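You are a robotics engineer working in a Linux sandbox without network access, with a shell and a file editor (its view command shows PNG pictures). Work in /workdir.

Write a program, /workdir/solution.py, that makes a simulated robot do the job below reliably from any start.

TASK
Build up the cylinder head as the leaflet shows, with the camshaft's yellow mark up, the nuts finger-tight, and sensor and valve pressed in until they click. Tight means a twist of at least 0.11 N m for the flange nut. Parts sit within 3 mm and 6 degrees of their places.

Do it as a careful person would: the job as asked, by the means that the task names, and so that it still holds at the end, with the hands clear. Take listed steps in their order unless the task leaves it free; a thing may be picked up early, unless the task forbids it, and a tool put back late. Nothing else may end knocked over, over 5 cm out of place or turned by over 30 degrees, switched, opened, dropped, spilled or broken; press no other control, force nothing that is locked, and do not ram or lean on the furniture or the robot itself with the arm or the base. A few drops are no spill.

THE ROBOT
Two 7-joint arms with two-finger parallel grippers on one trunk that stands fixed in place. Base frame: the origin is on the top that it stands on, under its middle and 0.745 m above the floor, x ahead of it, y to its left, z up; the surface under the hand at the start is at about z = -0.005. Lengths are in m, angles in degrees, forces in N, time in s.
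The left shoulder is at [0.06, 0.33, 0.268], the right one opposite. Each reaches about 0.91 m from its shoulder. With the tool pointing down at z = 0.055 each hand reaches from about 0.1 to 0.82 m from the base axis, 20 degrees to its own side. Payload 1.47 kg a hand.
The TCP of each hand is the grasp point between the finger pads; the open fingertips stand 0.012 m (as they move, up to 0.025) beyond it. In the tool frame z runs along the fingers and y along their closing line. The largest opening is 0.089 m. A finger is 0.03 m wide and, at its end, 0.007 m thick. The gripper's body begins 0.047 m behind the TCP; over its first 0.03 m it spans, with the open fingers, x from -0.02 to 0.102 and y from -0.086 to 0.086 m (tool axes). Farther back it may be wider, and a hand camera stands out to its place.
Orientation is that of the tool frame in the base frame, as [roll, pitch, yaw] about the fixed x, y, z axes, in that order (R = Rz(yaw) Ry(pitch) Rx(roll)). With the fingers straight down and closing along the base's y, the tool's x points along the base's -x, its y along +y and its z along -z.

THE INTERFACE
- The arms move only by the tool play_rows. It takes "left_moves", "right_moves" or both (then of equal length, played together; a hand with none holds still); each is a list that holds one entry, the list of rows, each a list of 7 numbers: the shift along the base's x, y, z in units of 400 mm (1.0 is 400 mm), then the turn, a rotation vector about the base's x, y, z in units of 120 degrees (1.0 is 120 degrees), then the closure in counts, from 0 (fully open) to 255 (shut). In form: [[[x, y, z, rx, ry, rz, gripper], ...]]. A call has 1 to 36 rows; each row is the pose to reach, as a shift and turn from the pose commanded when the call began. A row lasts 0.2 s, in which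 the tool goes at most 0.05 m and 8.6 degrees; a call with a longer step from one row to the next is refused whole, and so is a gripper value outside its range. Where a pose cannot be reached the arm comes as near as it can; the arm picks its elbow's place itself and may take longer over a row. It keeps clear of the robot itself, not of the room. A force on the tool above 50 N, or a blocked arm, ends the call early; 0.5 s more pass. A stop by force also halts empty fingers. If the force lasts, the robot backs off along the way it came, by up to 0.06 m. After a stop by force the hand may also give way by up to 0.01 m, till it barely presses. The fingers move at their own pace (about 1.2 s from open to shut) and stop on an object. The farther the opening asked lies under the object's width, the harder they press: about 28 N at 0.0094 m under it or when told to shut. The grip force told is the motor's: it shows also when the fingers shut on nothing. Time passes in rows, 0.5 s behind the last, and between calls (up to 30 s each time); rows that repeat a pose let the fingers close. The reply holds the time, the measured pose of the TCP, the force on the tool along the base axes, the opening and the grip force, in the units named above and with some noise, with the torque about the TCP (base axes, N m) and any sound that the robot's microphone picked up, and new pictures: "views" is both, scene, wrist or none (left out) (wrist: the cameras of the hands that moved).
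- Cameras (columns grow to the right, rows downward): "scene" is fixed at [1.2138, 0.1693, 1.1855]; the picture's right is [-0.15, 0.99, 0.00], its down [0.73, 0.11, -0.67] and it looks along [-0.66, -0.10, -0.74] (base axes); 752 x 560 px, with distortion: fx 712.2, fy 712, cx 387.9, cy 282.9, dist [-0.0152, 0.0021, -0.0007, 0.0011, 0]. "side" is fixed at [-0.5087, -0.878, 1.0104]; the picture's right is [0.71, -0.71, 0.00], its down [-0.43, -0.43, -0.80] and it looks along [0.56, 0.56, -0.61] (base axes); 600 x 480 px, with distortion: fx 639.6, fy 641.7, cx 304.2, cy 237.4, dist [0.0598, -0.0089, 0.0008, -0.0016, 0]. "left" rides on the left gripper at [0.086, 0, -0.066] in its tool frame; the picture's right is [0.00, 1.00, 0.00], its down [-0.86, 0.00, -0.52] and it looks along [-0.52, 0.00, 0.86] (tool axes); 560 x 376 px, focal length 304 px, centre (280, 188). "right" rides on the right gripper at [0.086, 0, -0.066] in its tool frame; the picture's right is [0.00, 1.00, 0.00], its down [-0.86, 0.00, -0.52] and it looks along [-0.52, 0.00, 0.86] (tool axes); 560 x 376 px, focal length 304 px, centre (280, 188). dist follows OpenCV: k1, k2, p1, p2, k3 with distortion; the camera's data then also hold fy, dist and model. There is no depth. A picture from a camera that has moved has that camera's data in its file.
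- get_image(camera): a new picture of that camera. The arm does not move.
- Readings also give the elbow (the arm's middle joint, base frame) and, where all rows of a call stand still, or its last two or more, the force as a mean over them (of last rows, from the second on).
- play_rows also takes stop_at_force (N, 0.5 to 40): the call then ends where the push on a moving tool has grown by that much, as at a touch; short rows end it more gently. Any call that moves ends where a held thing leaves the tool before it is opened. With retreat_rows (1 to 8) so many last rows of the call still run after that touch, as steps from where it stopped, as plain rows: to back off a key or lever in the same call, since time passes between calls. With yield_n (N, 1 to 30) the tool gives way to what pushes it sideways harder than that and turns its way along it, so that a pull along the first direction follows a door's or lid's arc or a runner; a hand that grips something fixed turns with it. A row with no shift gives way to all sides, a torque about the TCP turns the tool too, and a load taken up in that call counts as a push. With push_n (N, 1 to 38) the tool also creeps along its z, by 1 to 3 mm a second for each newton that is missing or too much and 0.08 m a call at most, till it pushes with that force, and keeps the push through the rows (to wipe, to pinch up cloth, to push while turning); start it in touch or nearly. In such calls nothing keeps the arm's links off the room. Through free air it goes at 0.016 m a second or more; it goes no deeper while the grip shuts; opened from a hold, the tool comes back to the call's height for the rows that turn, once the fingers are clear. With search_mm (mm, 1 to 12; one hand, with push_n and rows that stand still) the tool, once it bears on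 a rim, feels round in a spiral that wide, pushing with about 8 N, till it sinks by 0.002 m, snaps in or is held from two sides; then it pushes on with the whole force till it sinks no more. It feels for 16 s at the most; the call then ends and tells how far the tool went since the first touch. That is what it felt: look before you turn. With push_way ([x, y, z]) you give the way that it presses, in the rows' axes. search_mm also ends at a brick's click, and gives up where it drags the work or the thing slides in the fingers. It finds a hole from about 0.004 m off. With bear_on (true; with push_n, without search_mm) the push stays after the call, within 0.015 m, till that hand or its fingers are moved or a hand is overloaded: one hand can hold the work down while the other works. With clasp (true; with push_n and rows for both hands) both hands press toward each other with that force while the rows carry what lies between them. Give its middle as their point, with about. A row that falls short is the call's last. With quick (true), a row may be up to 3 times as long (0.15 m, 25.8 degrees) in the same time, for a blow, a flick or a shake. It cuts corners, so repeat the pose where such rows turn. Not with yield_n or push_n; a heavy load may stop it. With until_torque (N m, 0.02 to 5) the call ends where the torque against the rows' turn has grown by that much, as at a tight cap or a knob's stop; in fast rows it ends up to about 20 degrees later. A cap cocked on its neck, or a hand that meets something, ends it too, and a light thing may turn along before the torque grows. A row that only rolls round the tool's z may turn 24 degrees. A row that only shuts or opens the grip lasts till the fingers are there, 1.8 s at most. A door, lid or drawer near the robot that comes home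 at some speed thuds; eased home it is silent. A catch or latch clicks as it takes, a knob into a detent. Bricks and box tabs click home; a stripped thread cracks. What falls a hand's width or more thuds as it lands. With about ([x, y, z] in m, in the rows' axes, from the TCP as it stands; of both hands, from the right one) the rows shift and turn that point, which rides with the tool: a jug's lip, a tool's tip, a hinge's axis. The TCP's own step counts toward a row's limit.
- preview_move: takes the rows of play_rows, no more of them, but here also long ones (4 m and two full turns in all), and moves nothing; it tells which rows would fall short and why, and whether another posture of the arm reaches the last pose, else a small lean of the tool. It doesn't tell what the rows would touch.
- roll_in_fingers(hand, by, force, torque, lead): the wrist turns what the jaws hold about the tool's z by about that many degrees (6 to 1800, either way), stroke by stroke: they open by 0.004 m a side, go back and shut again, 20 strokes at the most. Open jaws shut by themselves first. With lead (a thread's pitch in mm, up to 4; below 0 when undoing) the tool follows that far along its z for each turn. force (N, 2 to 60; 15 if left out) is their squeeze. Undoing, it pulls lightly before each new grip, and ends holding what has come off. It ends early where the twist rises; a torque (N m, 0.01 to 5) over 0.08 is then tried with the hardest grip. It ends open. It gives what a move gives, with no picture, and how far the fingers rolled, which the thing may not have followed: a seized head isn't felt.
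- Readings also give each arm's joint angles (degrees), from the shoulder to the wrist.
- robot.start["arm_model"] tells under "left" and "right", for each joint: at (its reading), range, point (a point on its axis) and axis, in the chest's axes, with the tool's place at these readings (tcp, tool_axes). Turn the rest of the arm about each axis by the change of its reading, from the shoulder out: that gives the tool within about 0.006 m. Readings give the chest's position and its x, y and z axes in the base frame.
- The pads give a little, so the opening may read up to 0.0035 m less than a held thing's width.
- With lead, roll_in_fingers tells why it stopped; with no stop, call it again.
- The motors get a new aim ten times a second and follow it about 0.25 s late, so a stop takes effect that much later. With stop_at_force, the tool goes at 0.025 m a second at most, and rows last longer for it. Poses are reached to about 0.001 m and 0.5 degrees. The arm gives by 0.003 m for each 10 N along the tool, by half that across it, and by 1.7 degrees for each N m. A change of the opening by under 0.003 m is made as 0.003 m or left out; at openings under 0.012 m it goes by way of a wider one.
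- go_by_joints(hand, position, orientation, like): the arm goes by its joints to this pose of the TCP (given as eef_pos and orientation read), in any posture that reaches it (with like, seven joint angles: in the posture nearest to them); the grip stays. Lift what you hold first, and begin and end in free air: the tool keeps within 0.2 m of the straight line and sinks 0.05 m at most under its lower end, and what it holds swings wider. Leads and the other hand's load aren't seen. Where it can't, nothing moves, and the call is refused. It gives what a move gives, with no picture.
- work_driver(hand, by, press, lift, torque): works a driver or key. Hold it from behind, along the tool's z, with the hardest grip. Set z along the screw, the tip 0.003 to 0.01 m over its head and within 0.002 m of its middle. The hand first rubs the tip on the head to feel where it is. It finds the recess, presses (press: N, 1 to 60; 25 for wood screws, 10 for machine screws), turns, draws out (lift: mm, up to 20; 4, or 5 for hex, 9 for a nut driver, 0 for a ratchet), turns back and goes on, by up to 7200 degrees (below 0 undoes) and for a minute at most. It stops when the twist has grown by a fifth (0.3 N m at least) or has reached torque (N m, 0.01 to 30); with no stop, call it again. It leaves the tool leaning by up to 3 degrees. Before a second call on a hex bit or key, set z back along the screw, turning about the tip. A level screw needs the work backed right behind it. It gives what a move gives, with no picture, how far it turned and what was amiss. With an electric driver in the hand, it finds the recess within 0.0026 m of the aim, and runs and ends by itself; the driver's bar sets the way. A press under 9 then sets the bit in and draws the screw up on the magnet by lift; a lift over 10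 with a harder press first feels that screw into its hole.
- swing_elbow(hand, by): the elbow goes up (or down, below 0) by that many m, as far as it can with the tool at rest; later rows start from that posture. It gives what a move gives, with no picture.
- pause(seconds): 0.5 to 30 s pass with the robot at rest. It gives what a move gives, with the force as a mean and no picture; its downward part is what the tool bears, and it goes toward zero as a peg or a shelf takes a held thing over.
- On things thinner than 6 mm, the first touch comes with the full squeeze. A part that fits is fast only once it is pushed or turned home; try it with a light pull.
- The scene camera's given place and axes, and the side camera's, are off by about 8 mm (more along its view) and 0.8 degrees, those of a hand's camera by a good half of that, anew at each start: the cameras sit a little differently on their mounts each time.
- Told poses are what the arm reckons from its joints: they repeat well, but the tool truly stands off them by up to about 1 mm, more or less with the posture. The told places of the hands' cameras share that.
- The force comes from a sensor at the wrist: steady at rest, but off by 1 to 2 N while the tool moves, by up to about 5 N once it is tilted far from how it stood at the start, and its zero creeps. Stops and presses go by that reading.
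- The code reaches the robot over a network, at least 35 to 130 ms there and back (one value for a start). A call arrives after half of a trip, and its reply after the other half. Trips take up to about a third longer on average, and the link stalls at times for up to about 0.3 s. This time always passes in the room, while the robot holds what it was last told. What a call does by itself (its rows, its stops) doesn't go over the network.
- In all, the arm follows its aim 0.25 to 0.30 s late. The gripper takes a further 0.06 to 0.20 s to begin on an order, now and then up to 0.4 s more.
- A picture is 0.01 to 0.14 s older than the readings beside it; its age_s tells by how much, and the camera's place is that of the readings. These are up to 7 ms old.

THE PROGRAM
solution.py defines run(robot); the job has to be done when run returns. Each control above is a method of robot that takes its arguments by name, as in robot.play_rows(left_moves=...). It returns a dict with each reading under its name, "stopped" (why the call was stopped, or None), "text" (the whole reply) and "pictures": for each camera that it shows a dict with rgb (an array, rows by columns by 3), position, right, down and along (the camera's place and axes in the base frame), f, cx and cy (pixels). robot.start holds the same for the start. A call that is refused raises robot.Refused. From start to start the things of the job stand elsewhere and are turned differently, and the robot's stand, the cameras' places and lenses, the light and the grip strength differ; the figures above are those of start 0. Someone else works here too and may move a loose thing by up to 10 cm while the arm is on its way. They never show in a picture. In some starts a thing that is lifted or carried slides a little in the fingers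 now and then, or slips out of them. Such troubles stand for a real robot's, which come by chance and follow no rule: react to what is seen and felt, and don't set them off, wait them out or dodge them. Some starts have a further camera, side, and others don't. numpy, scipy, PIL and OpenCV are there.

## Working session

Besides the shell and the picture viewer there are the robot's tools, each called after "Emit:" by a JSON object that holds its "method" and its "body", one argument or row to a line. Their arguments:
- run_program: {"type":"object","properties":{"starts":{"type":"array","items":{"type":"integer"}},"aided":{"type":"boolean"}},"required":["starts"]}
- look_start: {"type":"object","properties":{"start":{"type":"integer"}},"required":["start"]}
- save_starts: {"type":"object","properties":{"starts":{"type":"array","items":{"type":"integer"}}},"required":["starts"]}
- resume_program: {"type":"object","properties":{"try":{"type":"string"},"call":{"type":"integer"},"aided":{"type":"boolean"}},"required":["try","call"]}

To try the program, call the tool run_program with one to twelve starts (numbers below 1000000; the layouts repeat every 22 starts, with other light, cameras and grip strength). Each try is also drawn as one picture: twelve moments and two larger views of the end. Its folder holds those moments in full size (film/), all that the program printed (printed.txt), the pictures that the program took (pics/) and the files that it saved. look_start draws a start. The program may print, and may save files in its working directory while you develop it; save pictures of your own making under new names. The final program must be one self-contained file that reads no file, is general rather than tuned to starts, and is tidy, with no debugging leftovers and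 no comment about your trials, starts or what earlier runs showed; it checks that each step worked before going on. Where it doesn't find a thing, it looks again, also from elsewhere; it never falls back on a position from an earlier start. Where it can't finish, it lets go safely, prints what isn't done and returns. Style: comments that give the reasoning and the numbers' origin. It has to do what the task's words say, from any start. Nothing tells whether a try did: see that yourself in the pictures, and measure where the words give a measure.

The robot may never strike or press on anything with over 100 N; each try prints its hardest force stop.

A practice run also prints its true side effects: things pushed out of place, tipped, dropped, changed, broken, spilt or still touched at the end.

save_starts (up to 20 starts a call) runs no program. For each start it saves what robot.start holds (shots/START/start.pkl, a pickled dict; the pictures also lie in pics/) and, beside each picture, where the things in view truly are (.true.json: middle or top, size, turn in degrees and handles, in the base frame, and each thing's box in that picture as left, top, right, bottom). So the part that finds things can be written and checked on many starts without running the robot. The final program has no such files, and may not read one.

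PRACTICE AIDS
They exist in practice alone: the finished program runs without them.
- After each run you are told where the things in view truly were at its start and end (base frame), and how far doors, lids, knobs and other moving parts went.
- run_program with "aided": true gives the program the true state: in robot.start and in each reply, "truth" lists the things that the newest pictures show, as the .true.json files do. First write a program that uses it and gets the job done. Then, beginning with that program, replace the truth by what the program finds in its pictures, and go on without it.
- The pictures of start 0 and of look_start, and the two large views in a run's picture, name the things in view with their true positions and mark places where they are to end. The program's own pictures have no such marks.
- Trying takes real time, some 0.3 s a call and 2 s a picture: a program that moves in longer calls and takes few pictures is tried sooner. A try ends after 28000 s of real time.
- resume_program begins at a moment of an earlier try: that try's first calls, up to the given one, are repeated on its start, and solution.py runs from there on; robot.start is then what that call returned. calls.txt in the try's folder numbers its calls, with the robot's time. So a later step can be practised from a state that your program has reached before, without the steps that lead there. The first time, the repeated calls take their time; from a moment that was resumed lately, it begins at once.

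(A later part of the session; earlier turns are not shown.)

```bash
cd /workdir; cat > /tmp/m.py <<'E'
import cv2,numpy as np
for cam in ['scene']:
  for g in range(2,4):
    ims=[cv2.imread(f'shots/{min(s,21)}/pics/000_{cam}.png') for s in range(g*6,g*6+6)]
    ims=[cv2.resize(i,(752,560)) for i in ims]
    cv2.imwrite(f'v/m_{cam}{g}.jpg',np.vstack([np.hstack(ims[:2]),np.hstack(ims[2:4]),np.hstack(ims[4:6])]))
E
python3 /tmp/m.py; python3 - <<'E'
import pickle
for s in range(22):
    d=pickle.load(open(f'/workdir/shots/{s}/start.pkl','rb'))
    print(s,d['left_eef_pos'],d['left_orientation'],d['right_eef_pos'],d['right_orientation'],{k:(v['rgb'].shape[:2],v['f']) for k,v in d['pictures'].items()}, d['left_joint angles'], d['right_joint angles'])
E
python3 -c "
import scipy,cv2,numpy,PIL;print(scipy.__version__,cv2.__version__,numpy.__version__,PIL.__version__)
for m in ['torch','sklearn','matplotlib','numba','skimage','mujoco']:
    try: __import__(m);print(m,'ok')
    except Exception as e: print(m,'no')
"; which gcc g++ cc
```

```text
0 [0.3321, 0.3226, 0.3948] [180.0, 0.0, 180.0] [0.3919, 0.0114, 0.3864] [-179.9, 0.0, 179.9] {'scene': ((560, 752), 712.2), 'right': ((376, 560), 304.3), 'left': ((376, 560), 304.3), 'side': ((480, 600), 639.6)} [68.4, -53.5, -33.2, 120.0, -27.4, 106.6, -141.3] [40.2, 0.9, 5.7, 89.9, -0.1, 89.3, -134.0]
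1 [0.3758, 0.1096, 0.3736] [180.0, 0.0, 180.0] [0.4338, -0.3296, 0.3571] [-179.9, 0.1, -179.9] {'scene': ((560, 752), 757.5), 'right': ((376, 560), 304.3), 'left': ((376, 560), 304.3), 'side': ((480, 600), 542.4)} [48.2, -17.8, -10.8, 110.8, -3.3, 86.7, -142.0] [63.5, -33.2, -45.9, 114.6, -23.2, 89.9, -157.4]
2 [0.3524, 0.3001, 0.3948] [180.0, 0.0, -179.9] [0.3162, -0.0499, 0.3997] [-180.0, 0.0, -179.9] {'scene': ((560, 752), 756.5), 'right': ((376, 560), 304.3), 'left': ((376, 560), 304.3), 'side': ((480, 600), 639.6)} [67.0, -46.6, -34.0, 117.9, -24.6, 102.1, -143.4] [42.4, -17.4, 4.1, 106.5, 1.2, 91.0, -133.7]
3 [0.3188, 0.2273, 0.4022] [-180.0, 0.0, 180.0] [0.3798, -0.0959, 0.3934] [-180.0, 0.1, 179.9] {'scene': ((560, 752), 636.3), 'right': ((376, 560), 304.3), 'left': ((376, 560), 304.3), 'side': ((480, 600), 557.6)} [63.2, -41.7, -23.9, 119.3, -15.8, 99.6, -137.8] [43.5, -14.6, -6.0, 104.9, -1.5, 89.6, -142.2]
4 [0.3574, 0.2941, 0.3554] [180.0, 0.1, -180.0] [0.4623, 0.0058, 0.317] [-180.0, 0.0, -180.0] {'scene': ((560, 752), 757.5), 'right': ((376, 560), 304.3), 'left': ((376, 560), 304.3), 'side': ((480, 600), 545.3)} [46.4, -40.1, -25.9, 126.2, -16.3, 90.7, -154.2] [29.9, 9.1, 11.0, 91.5, -1.8, 79.6, -138.9]
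5 [0.3315, 0.3226, 0.4021] [179.9, -0.1, -180.0] [0.3889, -0.0459, 0.3346] [-180.0, 0.0, 180.0] {'scene': ((560, 752), 753.8), 'right': ((376, 560), 304.3), 'left': ((376, 560), 304.3), 'side': ((480, 600), 523.5)} [52.5, -45.9, -27.5, 119.5, -19.9, 102.3, -151.9] [37.4, -8.7, 3.2, 108.8, 0.5, 79.9, -139.6]
6 [0.3184, -0.0336, 0.3766] [179.9, -0.1, 179.9] [0.3302, -0.3243, 0.4118] [-180.0, 0.0, 180.0] {'scene': ((560, 752), 307.9), 'right': ((376, 560), 304.3), 'left': ((376, 560), 304.3), 'side': ((480, 600), 520.7)} [44.1, -5.6, 9.8, 98.5, 1.0, 87.1, -126.3] [60.7, -48.6, -30.2, 117.1, -23.1, 106.0, -147.0]
7 [0.3632, 0.1462, 0.3474] [179.9, 0.0, 179.9] [0.3671, -0.1362, 0.4038] [180.0, 0.0, 179.9] {'scene': ((560, 752), 402.4), 'right': ((376, 560), 304.3), 'left': ((376, 560), 304.3), 'side': ((480, 600), 639.6)} [56.0, -25.6, -19.1, 120.4, -8.2, 84.1, -140.6] [61.1, -22.3, -21.7, 108.1, -8.1, 92.7, -139.4]
8 [0.3503, 0.1757, 0.357] [-180.0, 0.1, -180.0] [0.3827, -0.0836, 0.3736] [-180.0, 0.0, 179.9] {'scene': ((560, 752), 586.3), 'right': ((376, 560), 304.3), 'left': ((376, 560), 304.3), 'side': ((480, 600), 579.3)} [50.2, -30.2, -16.2, 122.5, -8.1, 86.7, -143.3] [43.3, -13.5, -5.1, 107.2, -1.2, 86.3, -141.5]
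9 [0.365, 0.1415, 0.3759] [-180.0, 0.0, 180.0] [0.3468, -0.1829, 0.4203] [-180.0, 0.0, 180.0] {'scene': ((560, 752), 617.9), 'right': ((376, 560), 304.3), 'left': ((376, 560), 304.3), 'side': ((480, 600), 529.1)} [52.9, -23.5, -16.1, 114.6, -6.4, 88.1, -141.8] [67.2, -31.6, -26.0, 110.2, -13.4, 98.4, -137.4]
10 [0.4326, 0.4489, 0.3593] [-180.0, 0.0, -180.0] [0.4629, 0.014, 0.366] [-180.0, 0.0, -180.0] {'scene': ((560, 752), 347.3), 'right': ((376, 560), 304.3), 'left': ((376, 560), 304.3), 'side': ((480, 600), 560.2)} [-56.0, -20.1, 31.1, 112.2, 10.2, 85.2, 152.7] [32.7, 11.4, 9.2, 80.4, -1.8, 88.3, -138.3]
11 [0.376, 0.1096, 0.3791] [-180.0, -0.1, 179.9] [0.352, -0.1717, 0.3712] [179.9, 0.0, 180.0] {'scene': ((560, 752), 612.0), 'right': ((376, 560), 304.3), 'left': ((376, 560), 304.3), 'side': ((480, 600), 553.5)} [51.3, -17.7, -13.3, 109.6, -4.0, 87.8, -141.4] [61.0, -30.8, -23.1, 119.2, -11.5, 89.6, -139.0]
12 [0.3808, 0.0905, 0.3458] [-180.0, 0.1, 179.9] [0.3353, -0.2021, 0.3847] [180.0, 0.0, 180.0] {'scene': ((560, 752), 306.6), 'right': ((376, 560), 304.3), 'left': ((376, 560), 304.3), 'side': ((480, 600), 639.6)} [45.9, -15.3, -7.8, 113.3, -2.1, 81.8, -141.4] [60.4, -36.4, -22.9, 120.1, -13.4, 94.0, -139.3]
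13 [0.4873, 0.0765, 0.4135] [180.0, 0.0, 180.0] [0.434, -0.3299, 0.357] [-180.0, 0.0, 180.0] {'scene': ((560, 752), 757.5), 'right': ((376, 560), 304.3), 'left': ((376, 560), 304.3), 'side': ((480, 600), 494.6)} [12.9, 7.1, 19.8, 78.2, -2.4, 95.1, -147.6] [65.6, -34.4, -47.0, 114.5, -24.4, 90.5, -156.1]
14 [0.3179, 0.2286, 0.3768] [-180.0, 0.0, -180.0] [0.3847, -0.0731, 0.4048] [-179.9, 0.1, -179.8] {'scene': ((560, 752), 686.8), 'right': ((376, 560), 304.3), 'left': ((376, 560), 304.3), 'side': ((480, 600), 523.8)} [57.4, -42.2, -21.7, 124.8, -14.4, 95.2, -140.3] [36.4, -10.7, 1.8, 99.3, 0.2, 91.4, -142.0]
15 [0.3809, 0.0898, 0.3952] [180.0, 0.1, 179.7] [0.3436, -0.311, 0.3797] [179.9, 0.1, 180.0] {'scene': ((560, 752), 610.0), 'right': ((376, 560), 304.3), 'left': ((376, 560), 304.3), 'side': ((480, 600), 639.6)} [48.9, -13.9, -10.1, 103.7, -2.5, 89.9, -141.1] [60.6, -48.0, -32.0, 122.4, -23.6, 99.8, -146.3]
16 [0.406, 0.2221, 0.3243] [180.0, 0.0, 180.0] [0.3819, -0.0867, 0.385] [-180.0, 0.1, 179.9] {'scene': ((560, 752), 757.5), 'right': ((376, 560), 304.3), 'left': ((376, 560), 304.3), 'side': ((480, 600), 639.6)} [30.6, -23.2, -10.8, 123.4, -4.3, 79.5, -158.5] [43.5, -13.6, -5.4, 105.3, -1.3, 88.1, -141.7]
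17 [0.3382, 0.1967, 0.3824] [180.0, 0.0, 180.0] [0.3668, -0.1382, 0.3875] [180.0, 0.1, -180.0] {'scene': ((560, 752), 599.4), 'right': ((376, 560), 304.3), 'left': ((376, 560), 304.3), 'side': ((480, 600), 639.6)} [66.1, -36.9, -26.2, 119.7, -15.4, 94.1, -136.5] [58.2, -23.1, -19.8, 111.7, -7.7, 90.0, -140.1]
18 [0.3622, 0.1482, 0.3873] [179.9, 0.0, -180.0] [0.3784, -0.1017, 0.4011] [-180.0, 0.0, 179.9] {'scene': ((560, 752), 620.4), 'right': ((376, 560), 304.3), 'left': ((376, 560), 304.3), 'side': ((480, 600), 639.6)} [53.7, -24.3, -16.9, 113.2, -6.9, 90.3, -141.8] [49.5, -15.4, -11.3, 104.1, -3.0, 91.0, -141.4]
19 [0.4621, -0.0181, 0.3276] [-180.0, 0.0, -180.0] [0.3888, -0.4137, 0.4092] [180.0, 0.1, 180.0] {'scene': ((560, 752), 569.4), 'right': ((376, 560), 304.3), 'left': ((376, 560), 304.3), 'side': ((480, 600), 431.0)} [33.7, 10.7, 8.1, 87.6, -1.5, 81.8, -138.1] [-54.5, -29.1, 27.7, 110.3, 13.1, 95.7, 151.4]
20 [0.404, 0.4546, 0.3253] [-180.0, 0.0, 179.9] [0.3905, 0.0265, 0.4] [180.0, 0.0, 180.0] {'scene': ((560, 752), 545.4), 'right': ((376, 560), 304.3), 'left': ((376, 560), 304.3), 'side': ((480, 600), 459.6)} [-54.4, -25.5, 27.5, 122.5, 11.6, 80.7, 148.8] [43.1, 3.6, 4.3, 84.4, -0.2, 92.1, -132.6]
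21 [0.4072, 0.3839, 0.3792] [180.0, 0.0, 179.9] [0.4628, -0.0045, 0.3564] [180.0, 0.0, -180.0] {'scene': ((560, 752), 708.7), 'right': ((376, 560), 304.3), 'left': ((376, 560), 304.3), 'side': ((480, 600), 560.0)} [-56.5, -30.5, 33.9, 114.5, 16.4, 91.5, 153.9] [28.0, 8.5, 12.2, 85.7, -1.8, 86.0, -139.8]
1.16.1 4.12.0 2.3.5 12.3.0
torch no
sklearn no
matplotlib no
numba no
skimage no
mujoco okwhich: no gcc in (/usr/local/sbin:/usr/local/bin:/usr/sbin:/usr/bin:/sbin:/bin)
which: no g++ in (/usr/local/sbin:/usr/local/bin:/usr/sbin:/usr/bin:/sbin:/bin)
which: no cc in (/usr/local/sbin:/usr/local/bin:/usr/sbin:/usr/bin:/sbin:/bin)
```

View /workdir/v/m_scene2.jpg

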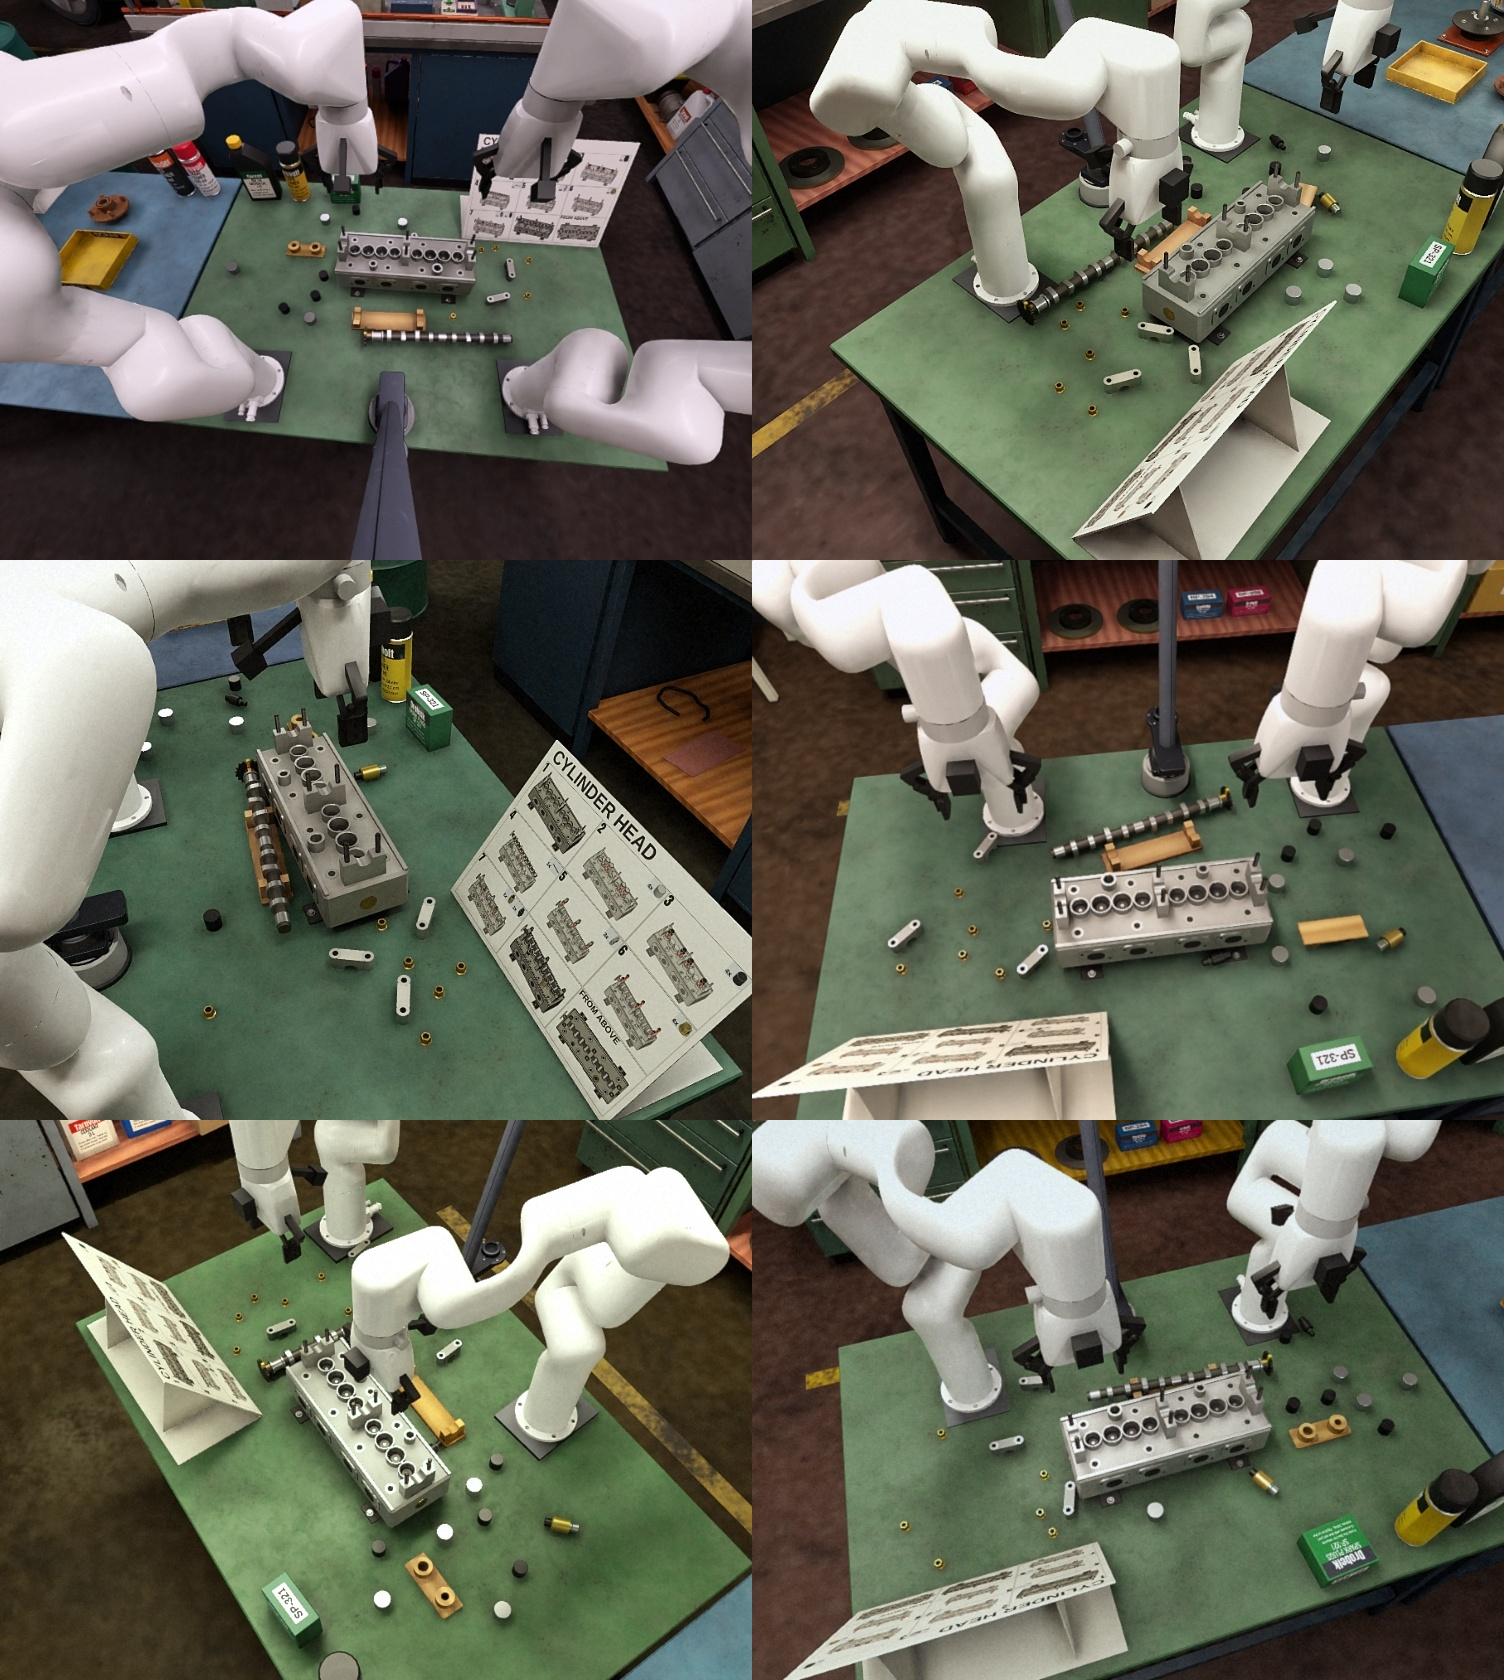

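View /workdir/v/m_scene3.jpg

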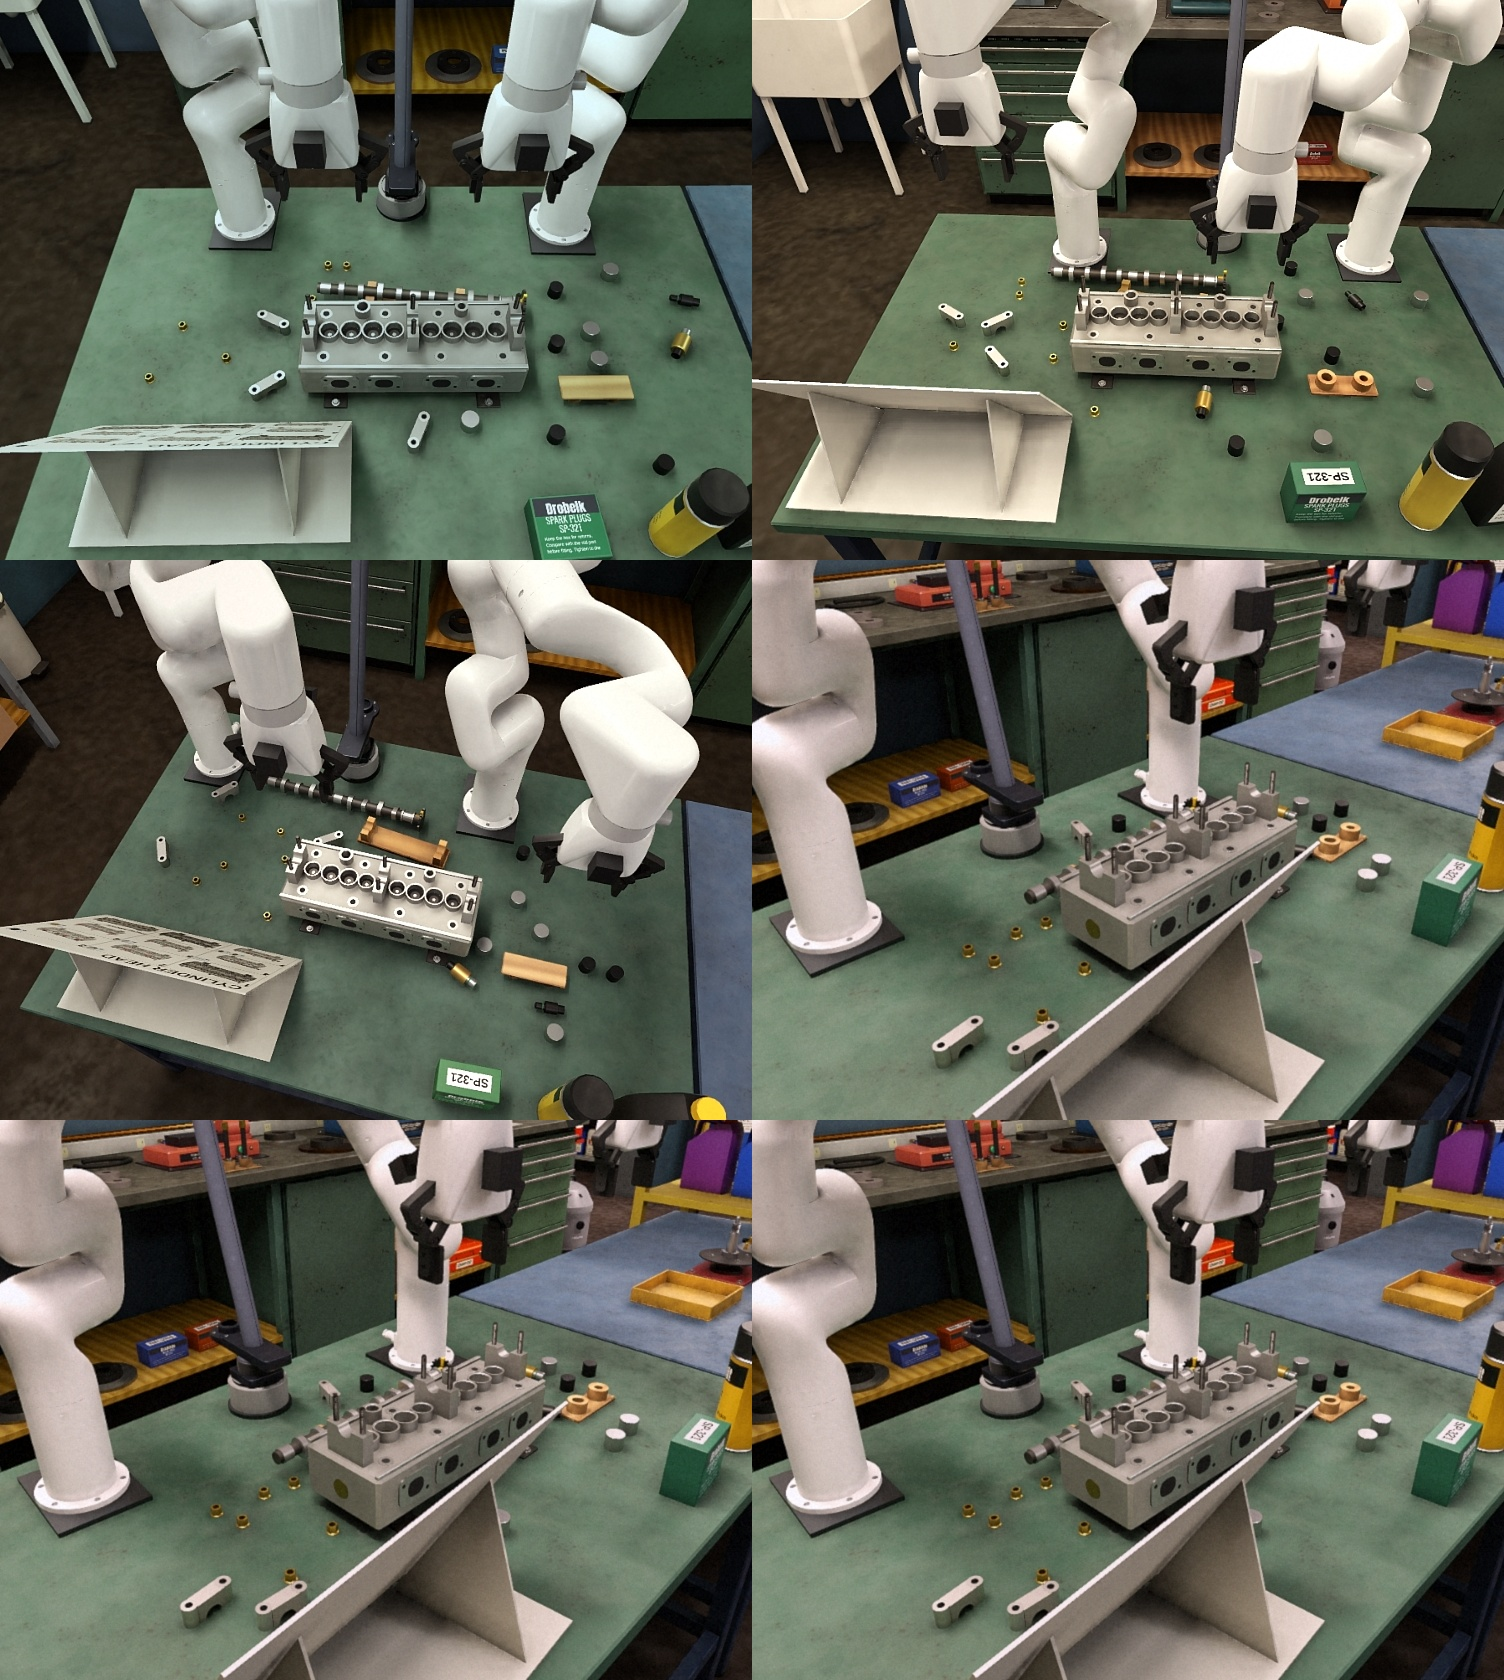

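```bash
mkdir -p /workdir/dev; cd /workdir; cat > dev/geo.py <<'E'
import numpy as np, json, cv2
def load(p):
    c=json.load(open(p.replace('.png','.json'))); c['rgb']=cv2.imread(p)[:,:,::-1].copy(); return c
def ray(c,uv):
    uv=np.asarray(uv,float)
    x=(uv[...,0]-c['cx'])/c['f']; y=(uv[...,1]-c['cy'])/c.get('fy',c['f'])
    d=x[...,None]*np.array(c['right'])+y[...,None]*np.array(c['down'])+np.array(c['along'])
    return np.array(c['position']),d/np.linalg.norm(d,axis=-1,keepdims=True)
def onz(c,uv,z):
    o,d=ray(c,uv); return o+d*((z-o[2])/d[...,2])[...,None]
def tri(obs):
    A=np.zeros((3,3));b=np.zeros(3)
    for c,uv in obs:
        o,d=ray(c,uv); M=np.eye(3)-np.outer(d,d);A+=M;b+=M@o
    return np.linalg.solve(A,b)
def proj(c,P):
    P=np.asarray(P,float)-np.array(c['position'])
    z=P@np.array(c['along'])
    return np.stack([c['cx']+c['f']*(P@np.array(c['right']))/z,c['cy']+c.get('fy',c['f'])*(P@np.array(c['down']))/z],-1)
E
python3 - <<'E'
import sys; sys.path.insert(0,'/workdir/dev')
from geo import *
a=load('/workdir/shots/0/pics/000_scene.png');b=load('/workdir/shots/0/pics/000_side.png')
print(tri([(a,(13,310)),(b,(597,231))]))
print(tri([(a,(262,355)),(b,(426,152))]))
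print(onz(b,(373,272),0),onz(b,(527,364),0),onz(a,(293,364),0))
print(onz(a,(374,288),.09), onz(a,(300,275),.09), onz(a,(440,296),.09))
E
```

```text
[ 0.56416529 -0.57233095  0.28156263]
[ 0.5940196  -0.14533163  0.2742078 ]
[ 0.45009576 -0.15615433  0.        ] [ 0.45090173 -0.57098592  0.        ] [ 0.40548177 -0.14991702  0.        ]
[ 0.25524297 -0.00673686  0.09      ] [ 0.24281345 -0.16578518  0.09      ] [0.25636629 0.12979009 0.09      ]
```

```bash
cd /workdir; cat > dev/base.py <<'E'
import numpy as np, cv2, json
from scipy.spatial.transform import Rotation as Rot
CAM_AT=np.array([0.086,0,-0.066]); CAM_AX=np.array([[0,1,0],[-0.8557,0,-0.5175],[-0.5175,0,0.8557]]).T
def Rz(a): return Rot.from_euler('z',a,degrees=True).as_matrix()
def Ry(a): return Rot.from_euler('y',a,degrees=True).as_matrix()
def Rx(a): return Rot.from_euler('x',a,degrees=True).as_matrix()
DOWN=np.diag([-1.,1,-1])
class Bot:
    def __init__(s,robot):
        s.r=robot; s.last=robot.start; s.g={h:0 if robot.start[h+'_finger_gap']>0.08 else 255 for h in ('left','right')}; s.n=0
        s.cmd={h:s.pose(h) for h in ('left','right')}
    def pose(s,h):
        return np.array(s.last[h+'_eef_pos']),Rot.from_euler('xyz',s.last[h+'_orientation'],degrees=True).as_matrix()
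    def rows(s,h,p,R,g=None,step=0.04,ang=7,hold=0):
        p0,R0=s.cmd[h]; g=s.g[h] if g is None else g
        d=np.array(p)-p0; rv=Rot.from_matrix(R@R0.T).as_rotvec(degrees=True)
        n=int(max(1,np.ceil(np.linalg.norm(d)/step),np.ceil(np.linalg.norm(rv)/ang)))
        return [[*(d*t/0.4),*(rv*t/120),g] for t in list(np.arange(1,n+1)/n)+[1]*hold]
    def move(s,h,p=None,R=None,g=None,step=0.04,ang=7,hold=0,**kw):
        p=s.cmd[h][0] if p is None else np.array(p,float); R=s.cmd[h][1] if R is None else R
        while True:
            rows=s.rows(h,p,R,g,step,ang,hold)
            part=rows[:36]
            s.last=s.r.play_rows(**{h+'_moves':[[[float(x) for x in r] for r in part]]},**kw)
            s.g[h]=part[-1][6]
            p0,R0=s.cmd[h]
            s.cmd[h]=(p0+np.array(part[-1][:3])*.4,Rot.from_rotvec(np.array(part[-1][3:6])*120,degrees=True).as_matrix()@R0)
            if s.last['stopped'] or 'push_n' in kw or 'yield_n' in kw:
                if s.last['stopped']: print('stopped',s.last['stopped'])
                s.cmd[h]=s.pose(h); break
            if len(rows)<=36: break
        e=np.linalg.norm(s.pose(h)[0]-p)
        if e>0.003 and not kw: print('off',h,np.round(p,3),round(e,4),s.last['text'][:300])
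        return s.last
    def look(s,h,target,dist,R):
        along=R@CAM_AX[:,2]
        p=np.array(target)-along*dist-R@CAM_AT
        r=s.move(h,p,R,hold=1,views='wrist')
        return r['pictures'][h]
E
cat > dev/x1.py <<'E'
def run(robot):
    b=Bot(robot)
    R=Ry(-31)@DOWN
    c=np.array([0.505,-0.357,0.14]); up=np.array([0.47,0,0.88])
    b.move('right',[0.3,-0.3,0.38],DOWN)
    b.look('right',c,0.31,R)
    print(b.last['text'])
    for v in (0.085,-0.01,-0.105):
        for u in (0.135,0,-0.135):
            b.look('right',c+up*(v+0.015)+[0,u,0],0.15,R)
    b.move('right',[0.3,-0.3,0.35],DOWN)
    Rd=Ry(31)@DOWN
    b.look('right',[0.25,-0.02,0.09],0.3,Rd)
    for y in (-0.15,-0.02,0.11):
        b.look('right',[0.25,y,0.09],0.19,Rd)
    for y in (0.11,-0.02,-0.15):
        b.look('right',[0.25,y,0.09],0.19,DOWN)
    for y in (-0.12,0.02,0.16):
        b.look('right',[0.11,y,0.03],0.22,Rd)
    b.move('right',[0.3,-0.3,0.35],DOWN)
    for t in ([0.24,-0.265,0.0],[0.299,-0.314,0]):
        b.look('right',t,0.15,DOWN)
    for t in ([0.28,0.48,0.01],[0.38,0.3,0.01],[0.23,0.2,0.01]):
        b.look('left',t,0.25,Rd)
    b.look('left',[0.28,0.48,0.01],0.25,Rd)
    b.look('left',[0.28,0.48,0.01],0.16,DOWN)
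E
cat dev/base.py dev/x1.py > solution.py
```

```text
(no output)
```

Emit:
{"method": "run_program", "body": {
  "starts": [0],
  "aided": true
}}

```text
start 0: the program ran to its end; ended at 60 s after 30 calls; force stops 3, the hardest at 86 N; side effects: none; picture: runs/003_start0/film.png
truly, at the start (base frame, m): exhaust tappet middle [0.234, 0.34, 0.008], turned -69.0 degrees; inlet tappet middle [0.353, 0.438, 0.008], turned -10.0 degrees; inlet tappet middle [0.509, 0.204, 0.008], turned 87.0 degrees; exhaust tappet middle [0.29, 0.315, 0.008], turned 175.0 degrees; exhaust tappet middle [0.259, 0.554, 0.008], turned -17.0 degrees; inlet tappet middle [0.538, 0.354, 0.008], turned 62.0 degrees; inlet tappet middle [0.244, 0.266, 0.008], turned 120.0 degrees; exhaust tappet middle [0.243, 0.401, 0.008], turned -116.0 degrees; camshaft middle [0.108, 0.014, 0.034], turned -96.0 degrees; bearing cap middle [0.505, -0.094, 0.008], turned 160.0 degrees; bearing cap middle [0.176, -0.196, 0.008], turned 164.0 degrees; bearing cap middle [0.241, -0.265, 0.008], turned -153.0 degrees; flange nut middle [0.439, -0.03, 0.001], turned -34.0 degrees; flange nut middle [0.352, -0.484, 0.001], turned -48.0 degrees; flange nut middle [0.17, -0.403, 0.001], turned 45.0 degrees; flange nut middle [0.299, -0.314, 0.001], turned -20.0 degrees
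truly, at the end (base frame, m): exhaust tappet middle [0.234, 0.34, 0.008], turned -69.0 degrees; inlet tappet middle [0.353, 0.438, 0.008], turned -10.0 degrees; inlet tappet middle [0.509, 0.204, 0.008], turned 87.0 degrees; exhaust tappet middle [0.29, 0.315, 0.008], turned 175.0 degrees; exhaust tappet middle [0.259, 0.554, 0.008], turned -17.0 degrees; inlet tappet middle [0.538, 0.354, 0.008], turned 62.0 degrees; inlet tappet middle [0.244, 0.266, 0.008], turned 120.0 degrees; exhaust tappet middle [0.243, 0.401, 0.008], turned -116.0 degrees; camshaft middle [0.108, 0.014, 0.034], turned -96.0 degrees; bearing cap middle [0.505, -0.094, 0.008], turned 160.0 degrees; bearing cap middle [0.176, -0.196, 0.008], turned 164.0 degrees; bearing cap middle [0.241, -0.265, 0.008], turned -153.0 degrees; flange nut middle [0.439, -0.03, 0.001], turned -34.0 degrees; flange nut middle [0.352, -0.484, 0.001], turned -48.0 degrees; flange nut middle [0.17, -0.403, 0.001], turned 45.0 degrees; flange nut middle [0.299, -0.314, 0.001], turned -20.0 degrees
time: 4.5
left_eef_pos: [0.332, 0.3226, 0.3947]
left_orientation: [180.0, 0.0, 180.0]
left_ft_force: [0.0, -0.1, 0.1]
left_torque: [0.01, 0.0, 0.0]
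left_finger_gap: 0.0887
left_grip_force: 0.1
left_joint angles: [68.4, -53.5, -33.2, 120.0, -27.4, 106.6, -141.3]
left_elbow: [0.0101, 0.5349, 0.4781]
right_eef_pos: [0.3382, -0.3564, 0.2725]
right_orientation: [-179.9, 31.0, -180.0]
right_ft_force: [-0.1, -0.3, 0.3]
right_torque: [0.05, 0.01, 0.06]
right_finger_gap: 0.0887
right_grip_force: 0.0
right_joint angles: [22.2, -77.3, -23.5, 166.8, -33.0, 60.0, -160.3]
right_elbow: [-0.187, -0.4529, 0.379]
right joints allow a turn about the tool's z of: [310.0, -40.0]
chest position: [-0.0, 0.0001, 0.268]
chest axes: [[1.0, 0.0, 0.0], [0.0, 1.0, 0.0], [0.0, 0.0, 1.0]]
stopped stopped in row 4 (right hand): the force on the tool passed its limit at 81 N (the readings are from after the stop); the commanded pose is now the measured one
stopped stopped in row 3 (right hand): the force on the tool passed its limit at 86 N (the readings are from after the stop); the commanded pose is now the measured one
stopped stopped in row 6 (left hand): the force on the tool passed its limit at 70 N (the readings are from after the stop); the commanded pose is now the measured one
```

```bash
cd /workdir; ls runs/003_start0 runs/003_start0/pics | head -120; cat runs/003_start0/calls.txt | cut -c1-260
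```

```text
runs/003_start0:
calls.txt
film
film.png
pics
printed.txt
solution.py

runs/003_start0/pics:
000_left.json
000_left.png
000_right.json
000_right.png
000_scene.json
000_scene.png
000_side.json
000_side.png
002_right.json
002_right.png
003_right.json
003_right.png
005_right.json
005_right.png
006_right.json
006_right.png
007_right.json
007_right.png
009_right.json
009_right.png
010_right.json
010_right.png
011_right.json
011_right.png
013_right.json
013_right.png
014_right.json
014_right.png
017_right.json
017_right.png
018_right.json
018_right.png
019_right.json
019_right.png
021_right.json
021_right.png
022_right.json
022_right.png
023_right.json
023_right.png
024_right.json
024_right.png
026_right.json
026_right.png
027_right.json
027_right.png
028_right.json
028_right.png
031_right.json
031_right.png
033_right.json
033_right.png
034_left.json
034_left.png
035_left.json
035_left.png
037_left.json
037_left.png
038_left.json
038_left.png
039_left.json
039_left.png
1 2.6 s play_rows
2 4.5 s play_rows
3 6.8 s play_rows
4 8.5 s play_rows
5 10.1 s play_rows
6 12.8 s play_rows
7 14.5 s play_rows
8 16.2 s play_rows
9 18.7 s play_rows
10 20.4 s play_rows
11 22.1 s play_rows
12 24.6 s play_rows
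13 27.2 s play_rows
14 29.1 s play_rows
15 31.0 s play_rows
16 32.4 s play_rows
17 33.6 s play_rows
18 35.3 s play_rows
19 37.0 s play_rows
20 38.9 s play_rows
21 40.6 s play_rows
22 42.3 s play_rows
23 46.0 s play_rows
24 48.5 s play_rows
25 49.8 s play_rows
26 52.3 s play_rows
27 54.4 s play_rows
28 56.2 s play_rows
29 58.5 s play_rows
30 60.4 s play_rows
```

View /workdir/runs/003_start0/film.png

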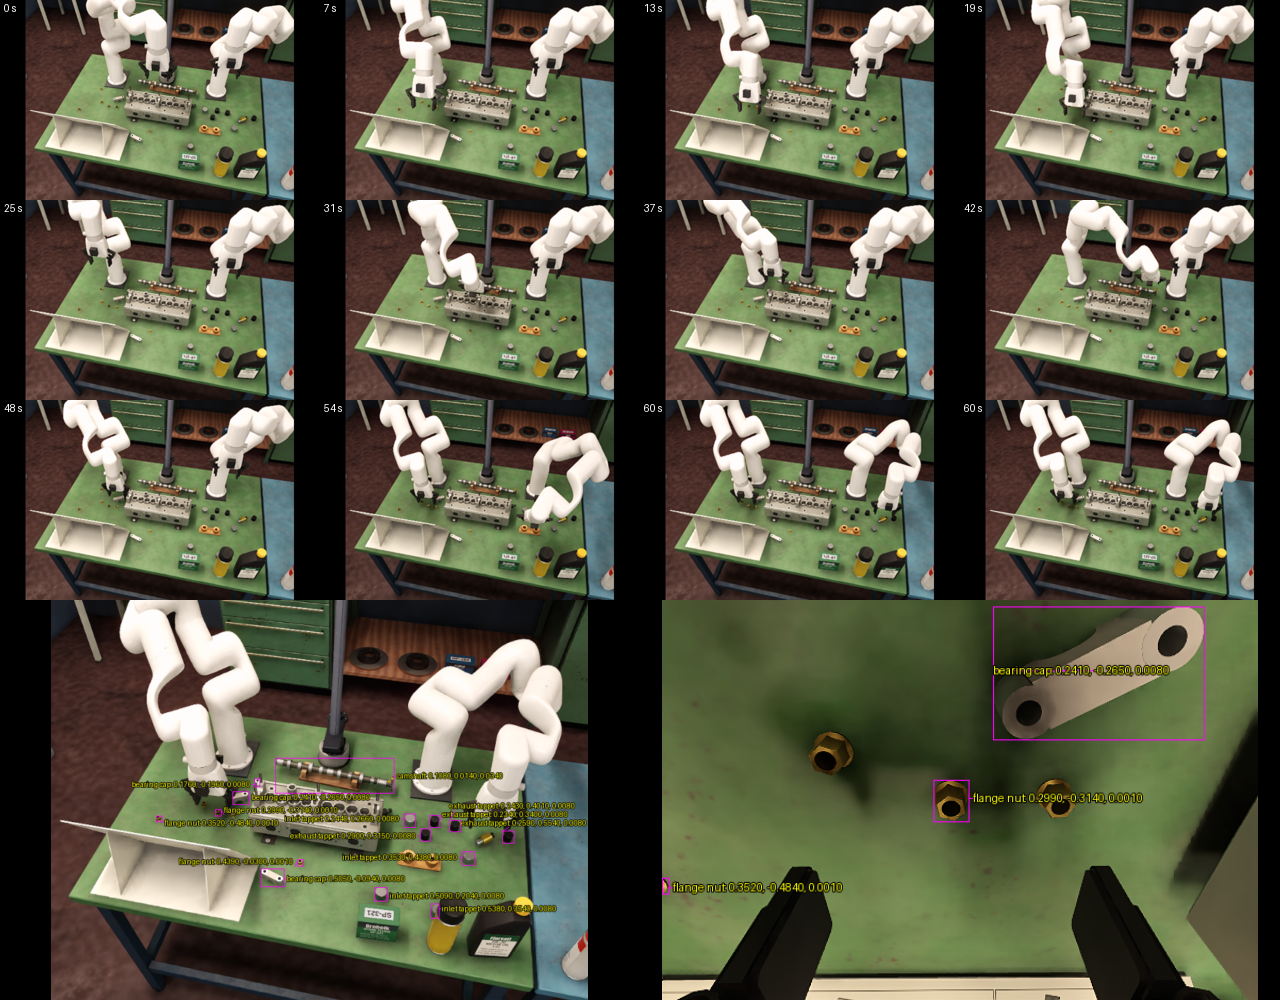

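```bash
cd /workdir; cat > dev/mont.py <<'E'
import sys,cv2,numpy as np,os
def mont(files,out,cols=3,scale=1.0,rot=False,label=True):
    ims=[]
    for f in files:
        i=cv2.imread(f)
        if rot: i=i[::-1,::-1].copy()
        if scale!=1: i=cv2.resize(i,None,fx=scale,fy=scale,interpolation=cv2.INTER_CUBIC if scale>1 else cv2.INTER_AREA)
        if label: cv2.putText(i,os.path.basename(f)[:-4],(3,14),0,0.5,(0,255,255),1)
        ims.append(i)
    h=max(i.shape[0] for i in ims);w=max(i.shape[1] for i in ims)
    rows=-(-len(ims)//cols)
    M=np.zeros((rows*h,cols*w,3),np.uint8)
    for k,i in enumerate(ims): M[k//cols*h:k//cols*h+i.shape[0],k%cols*w:k%cols*w+i.shape[1]]=i
    cv2.imwrite(out,M)
if __name__=='__main__':
    a=sys.argv
    mont(a[5:],a[1],int(a[2]),float(a[3]),a[4]=='r')
E
P=runs/003_start0/pics
python3 dev/mont.py v/a.png 1 2.5 r $P/002_right.png
python3 dev/mont.py v/b.png 3 1 r $P/0{03,05,06,07,09,10,11,13,14}_right.png
```

```text
(no output)
```

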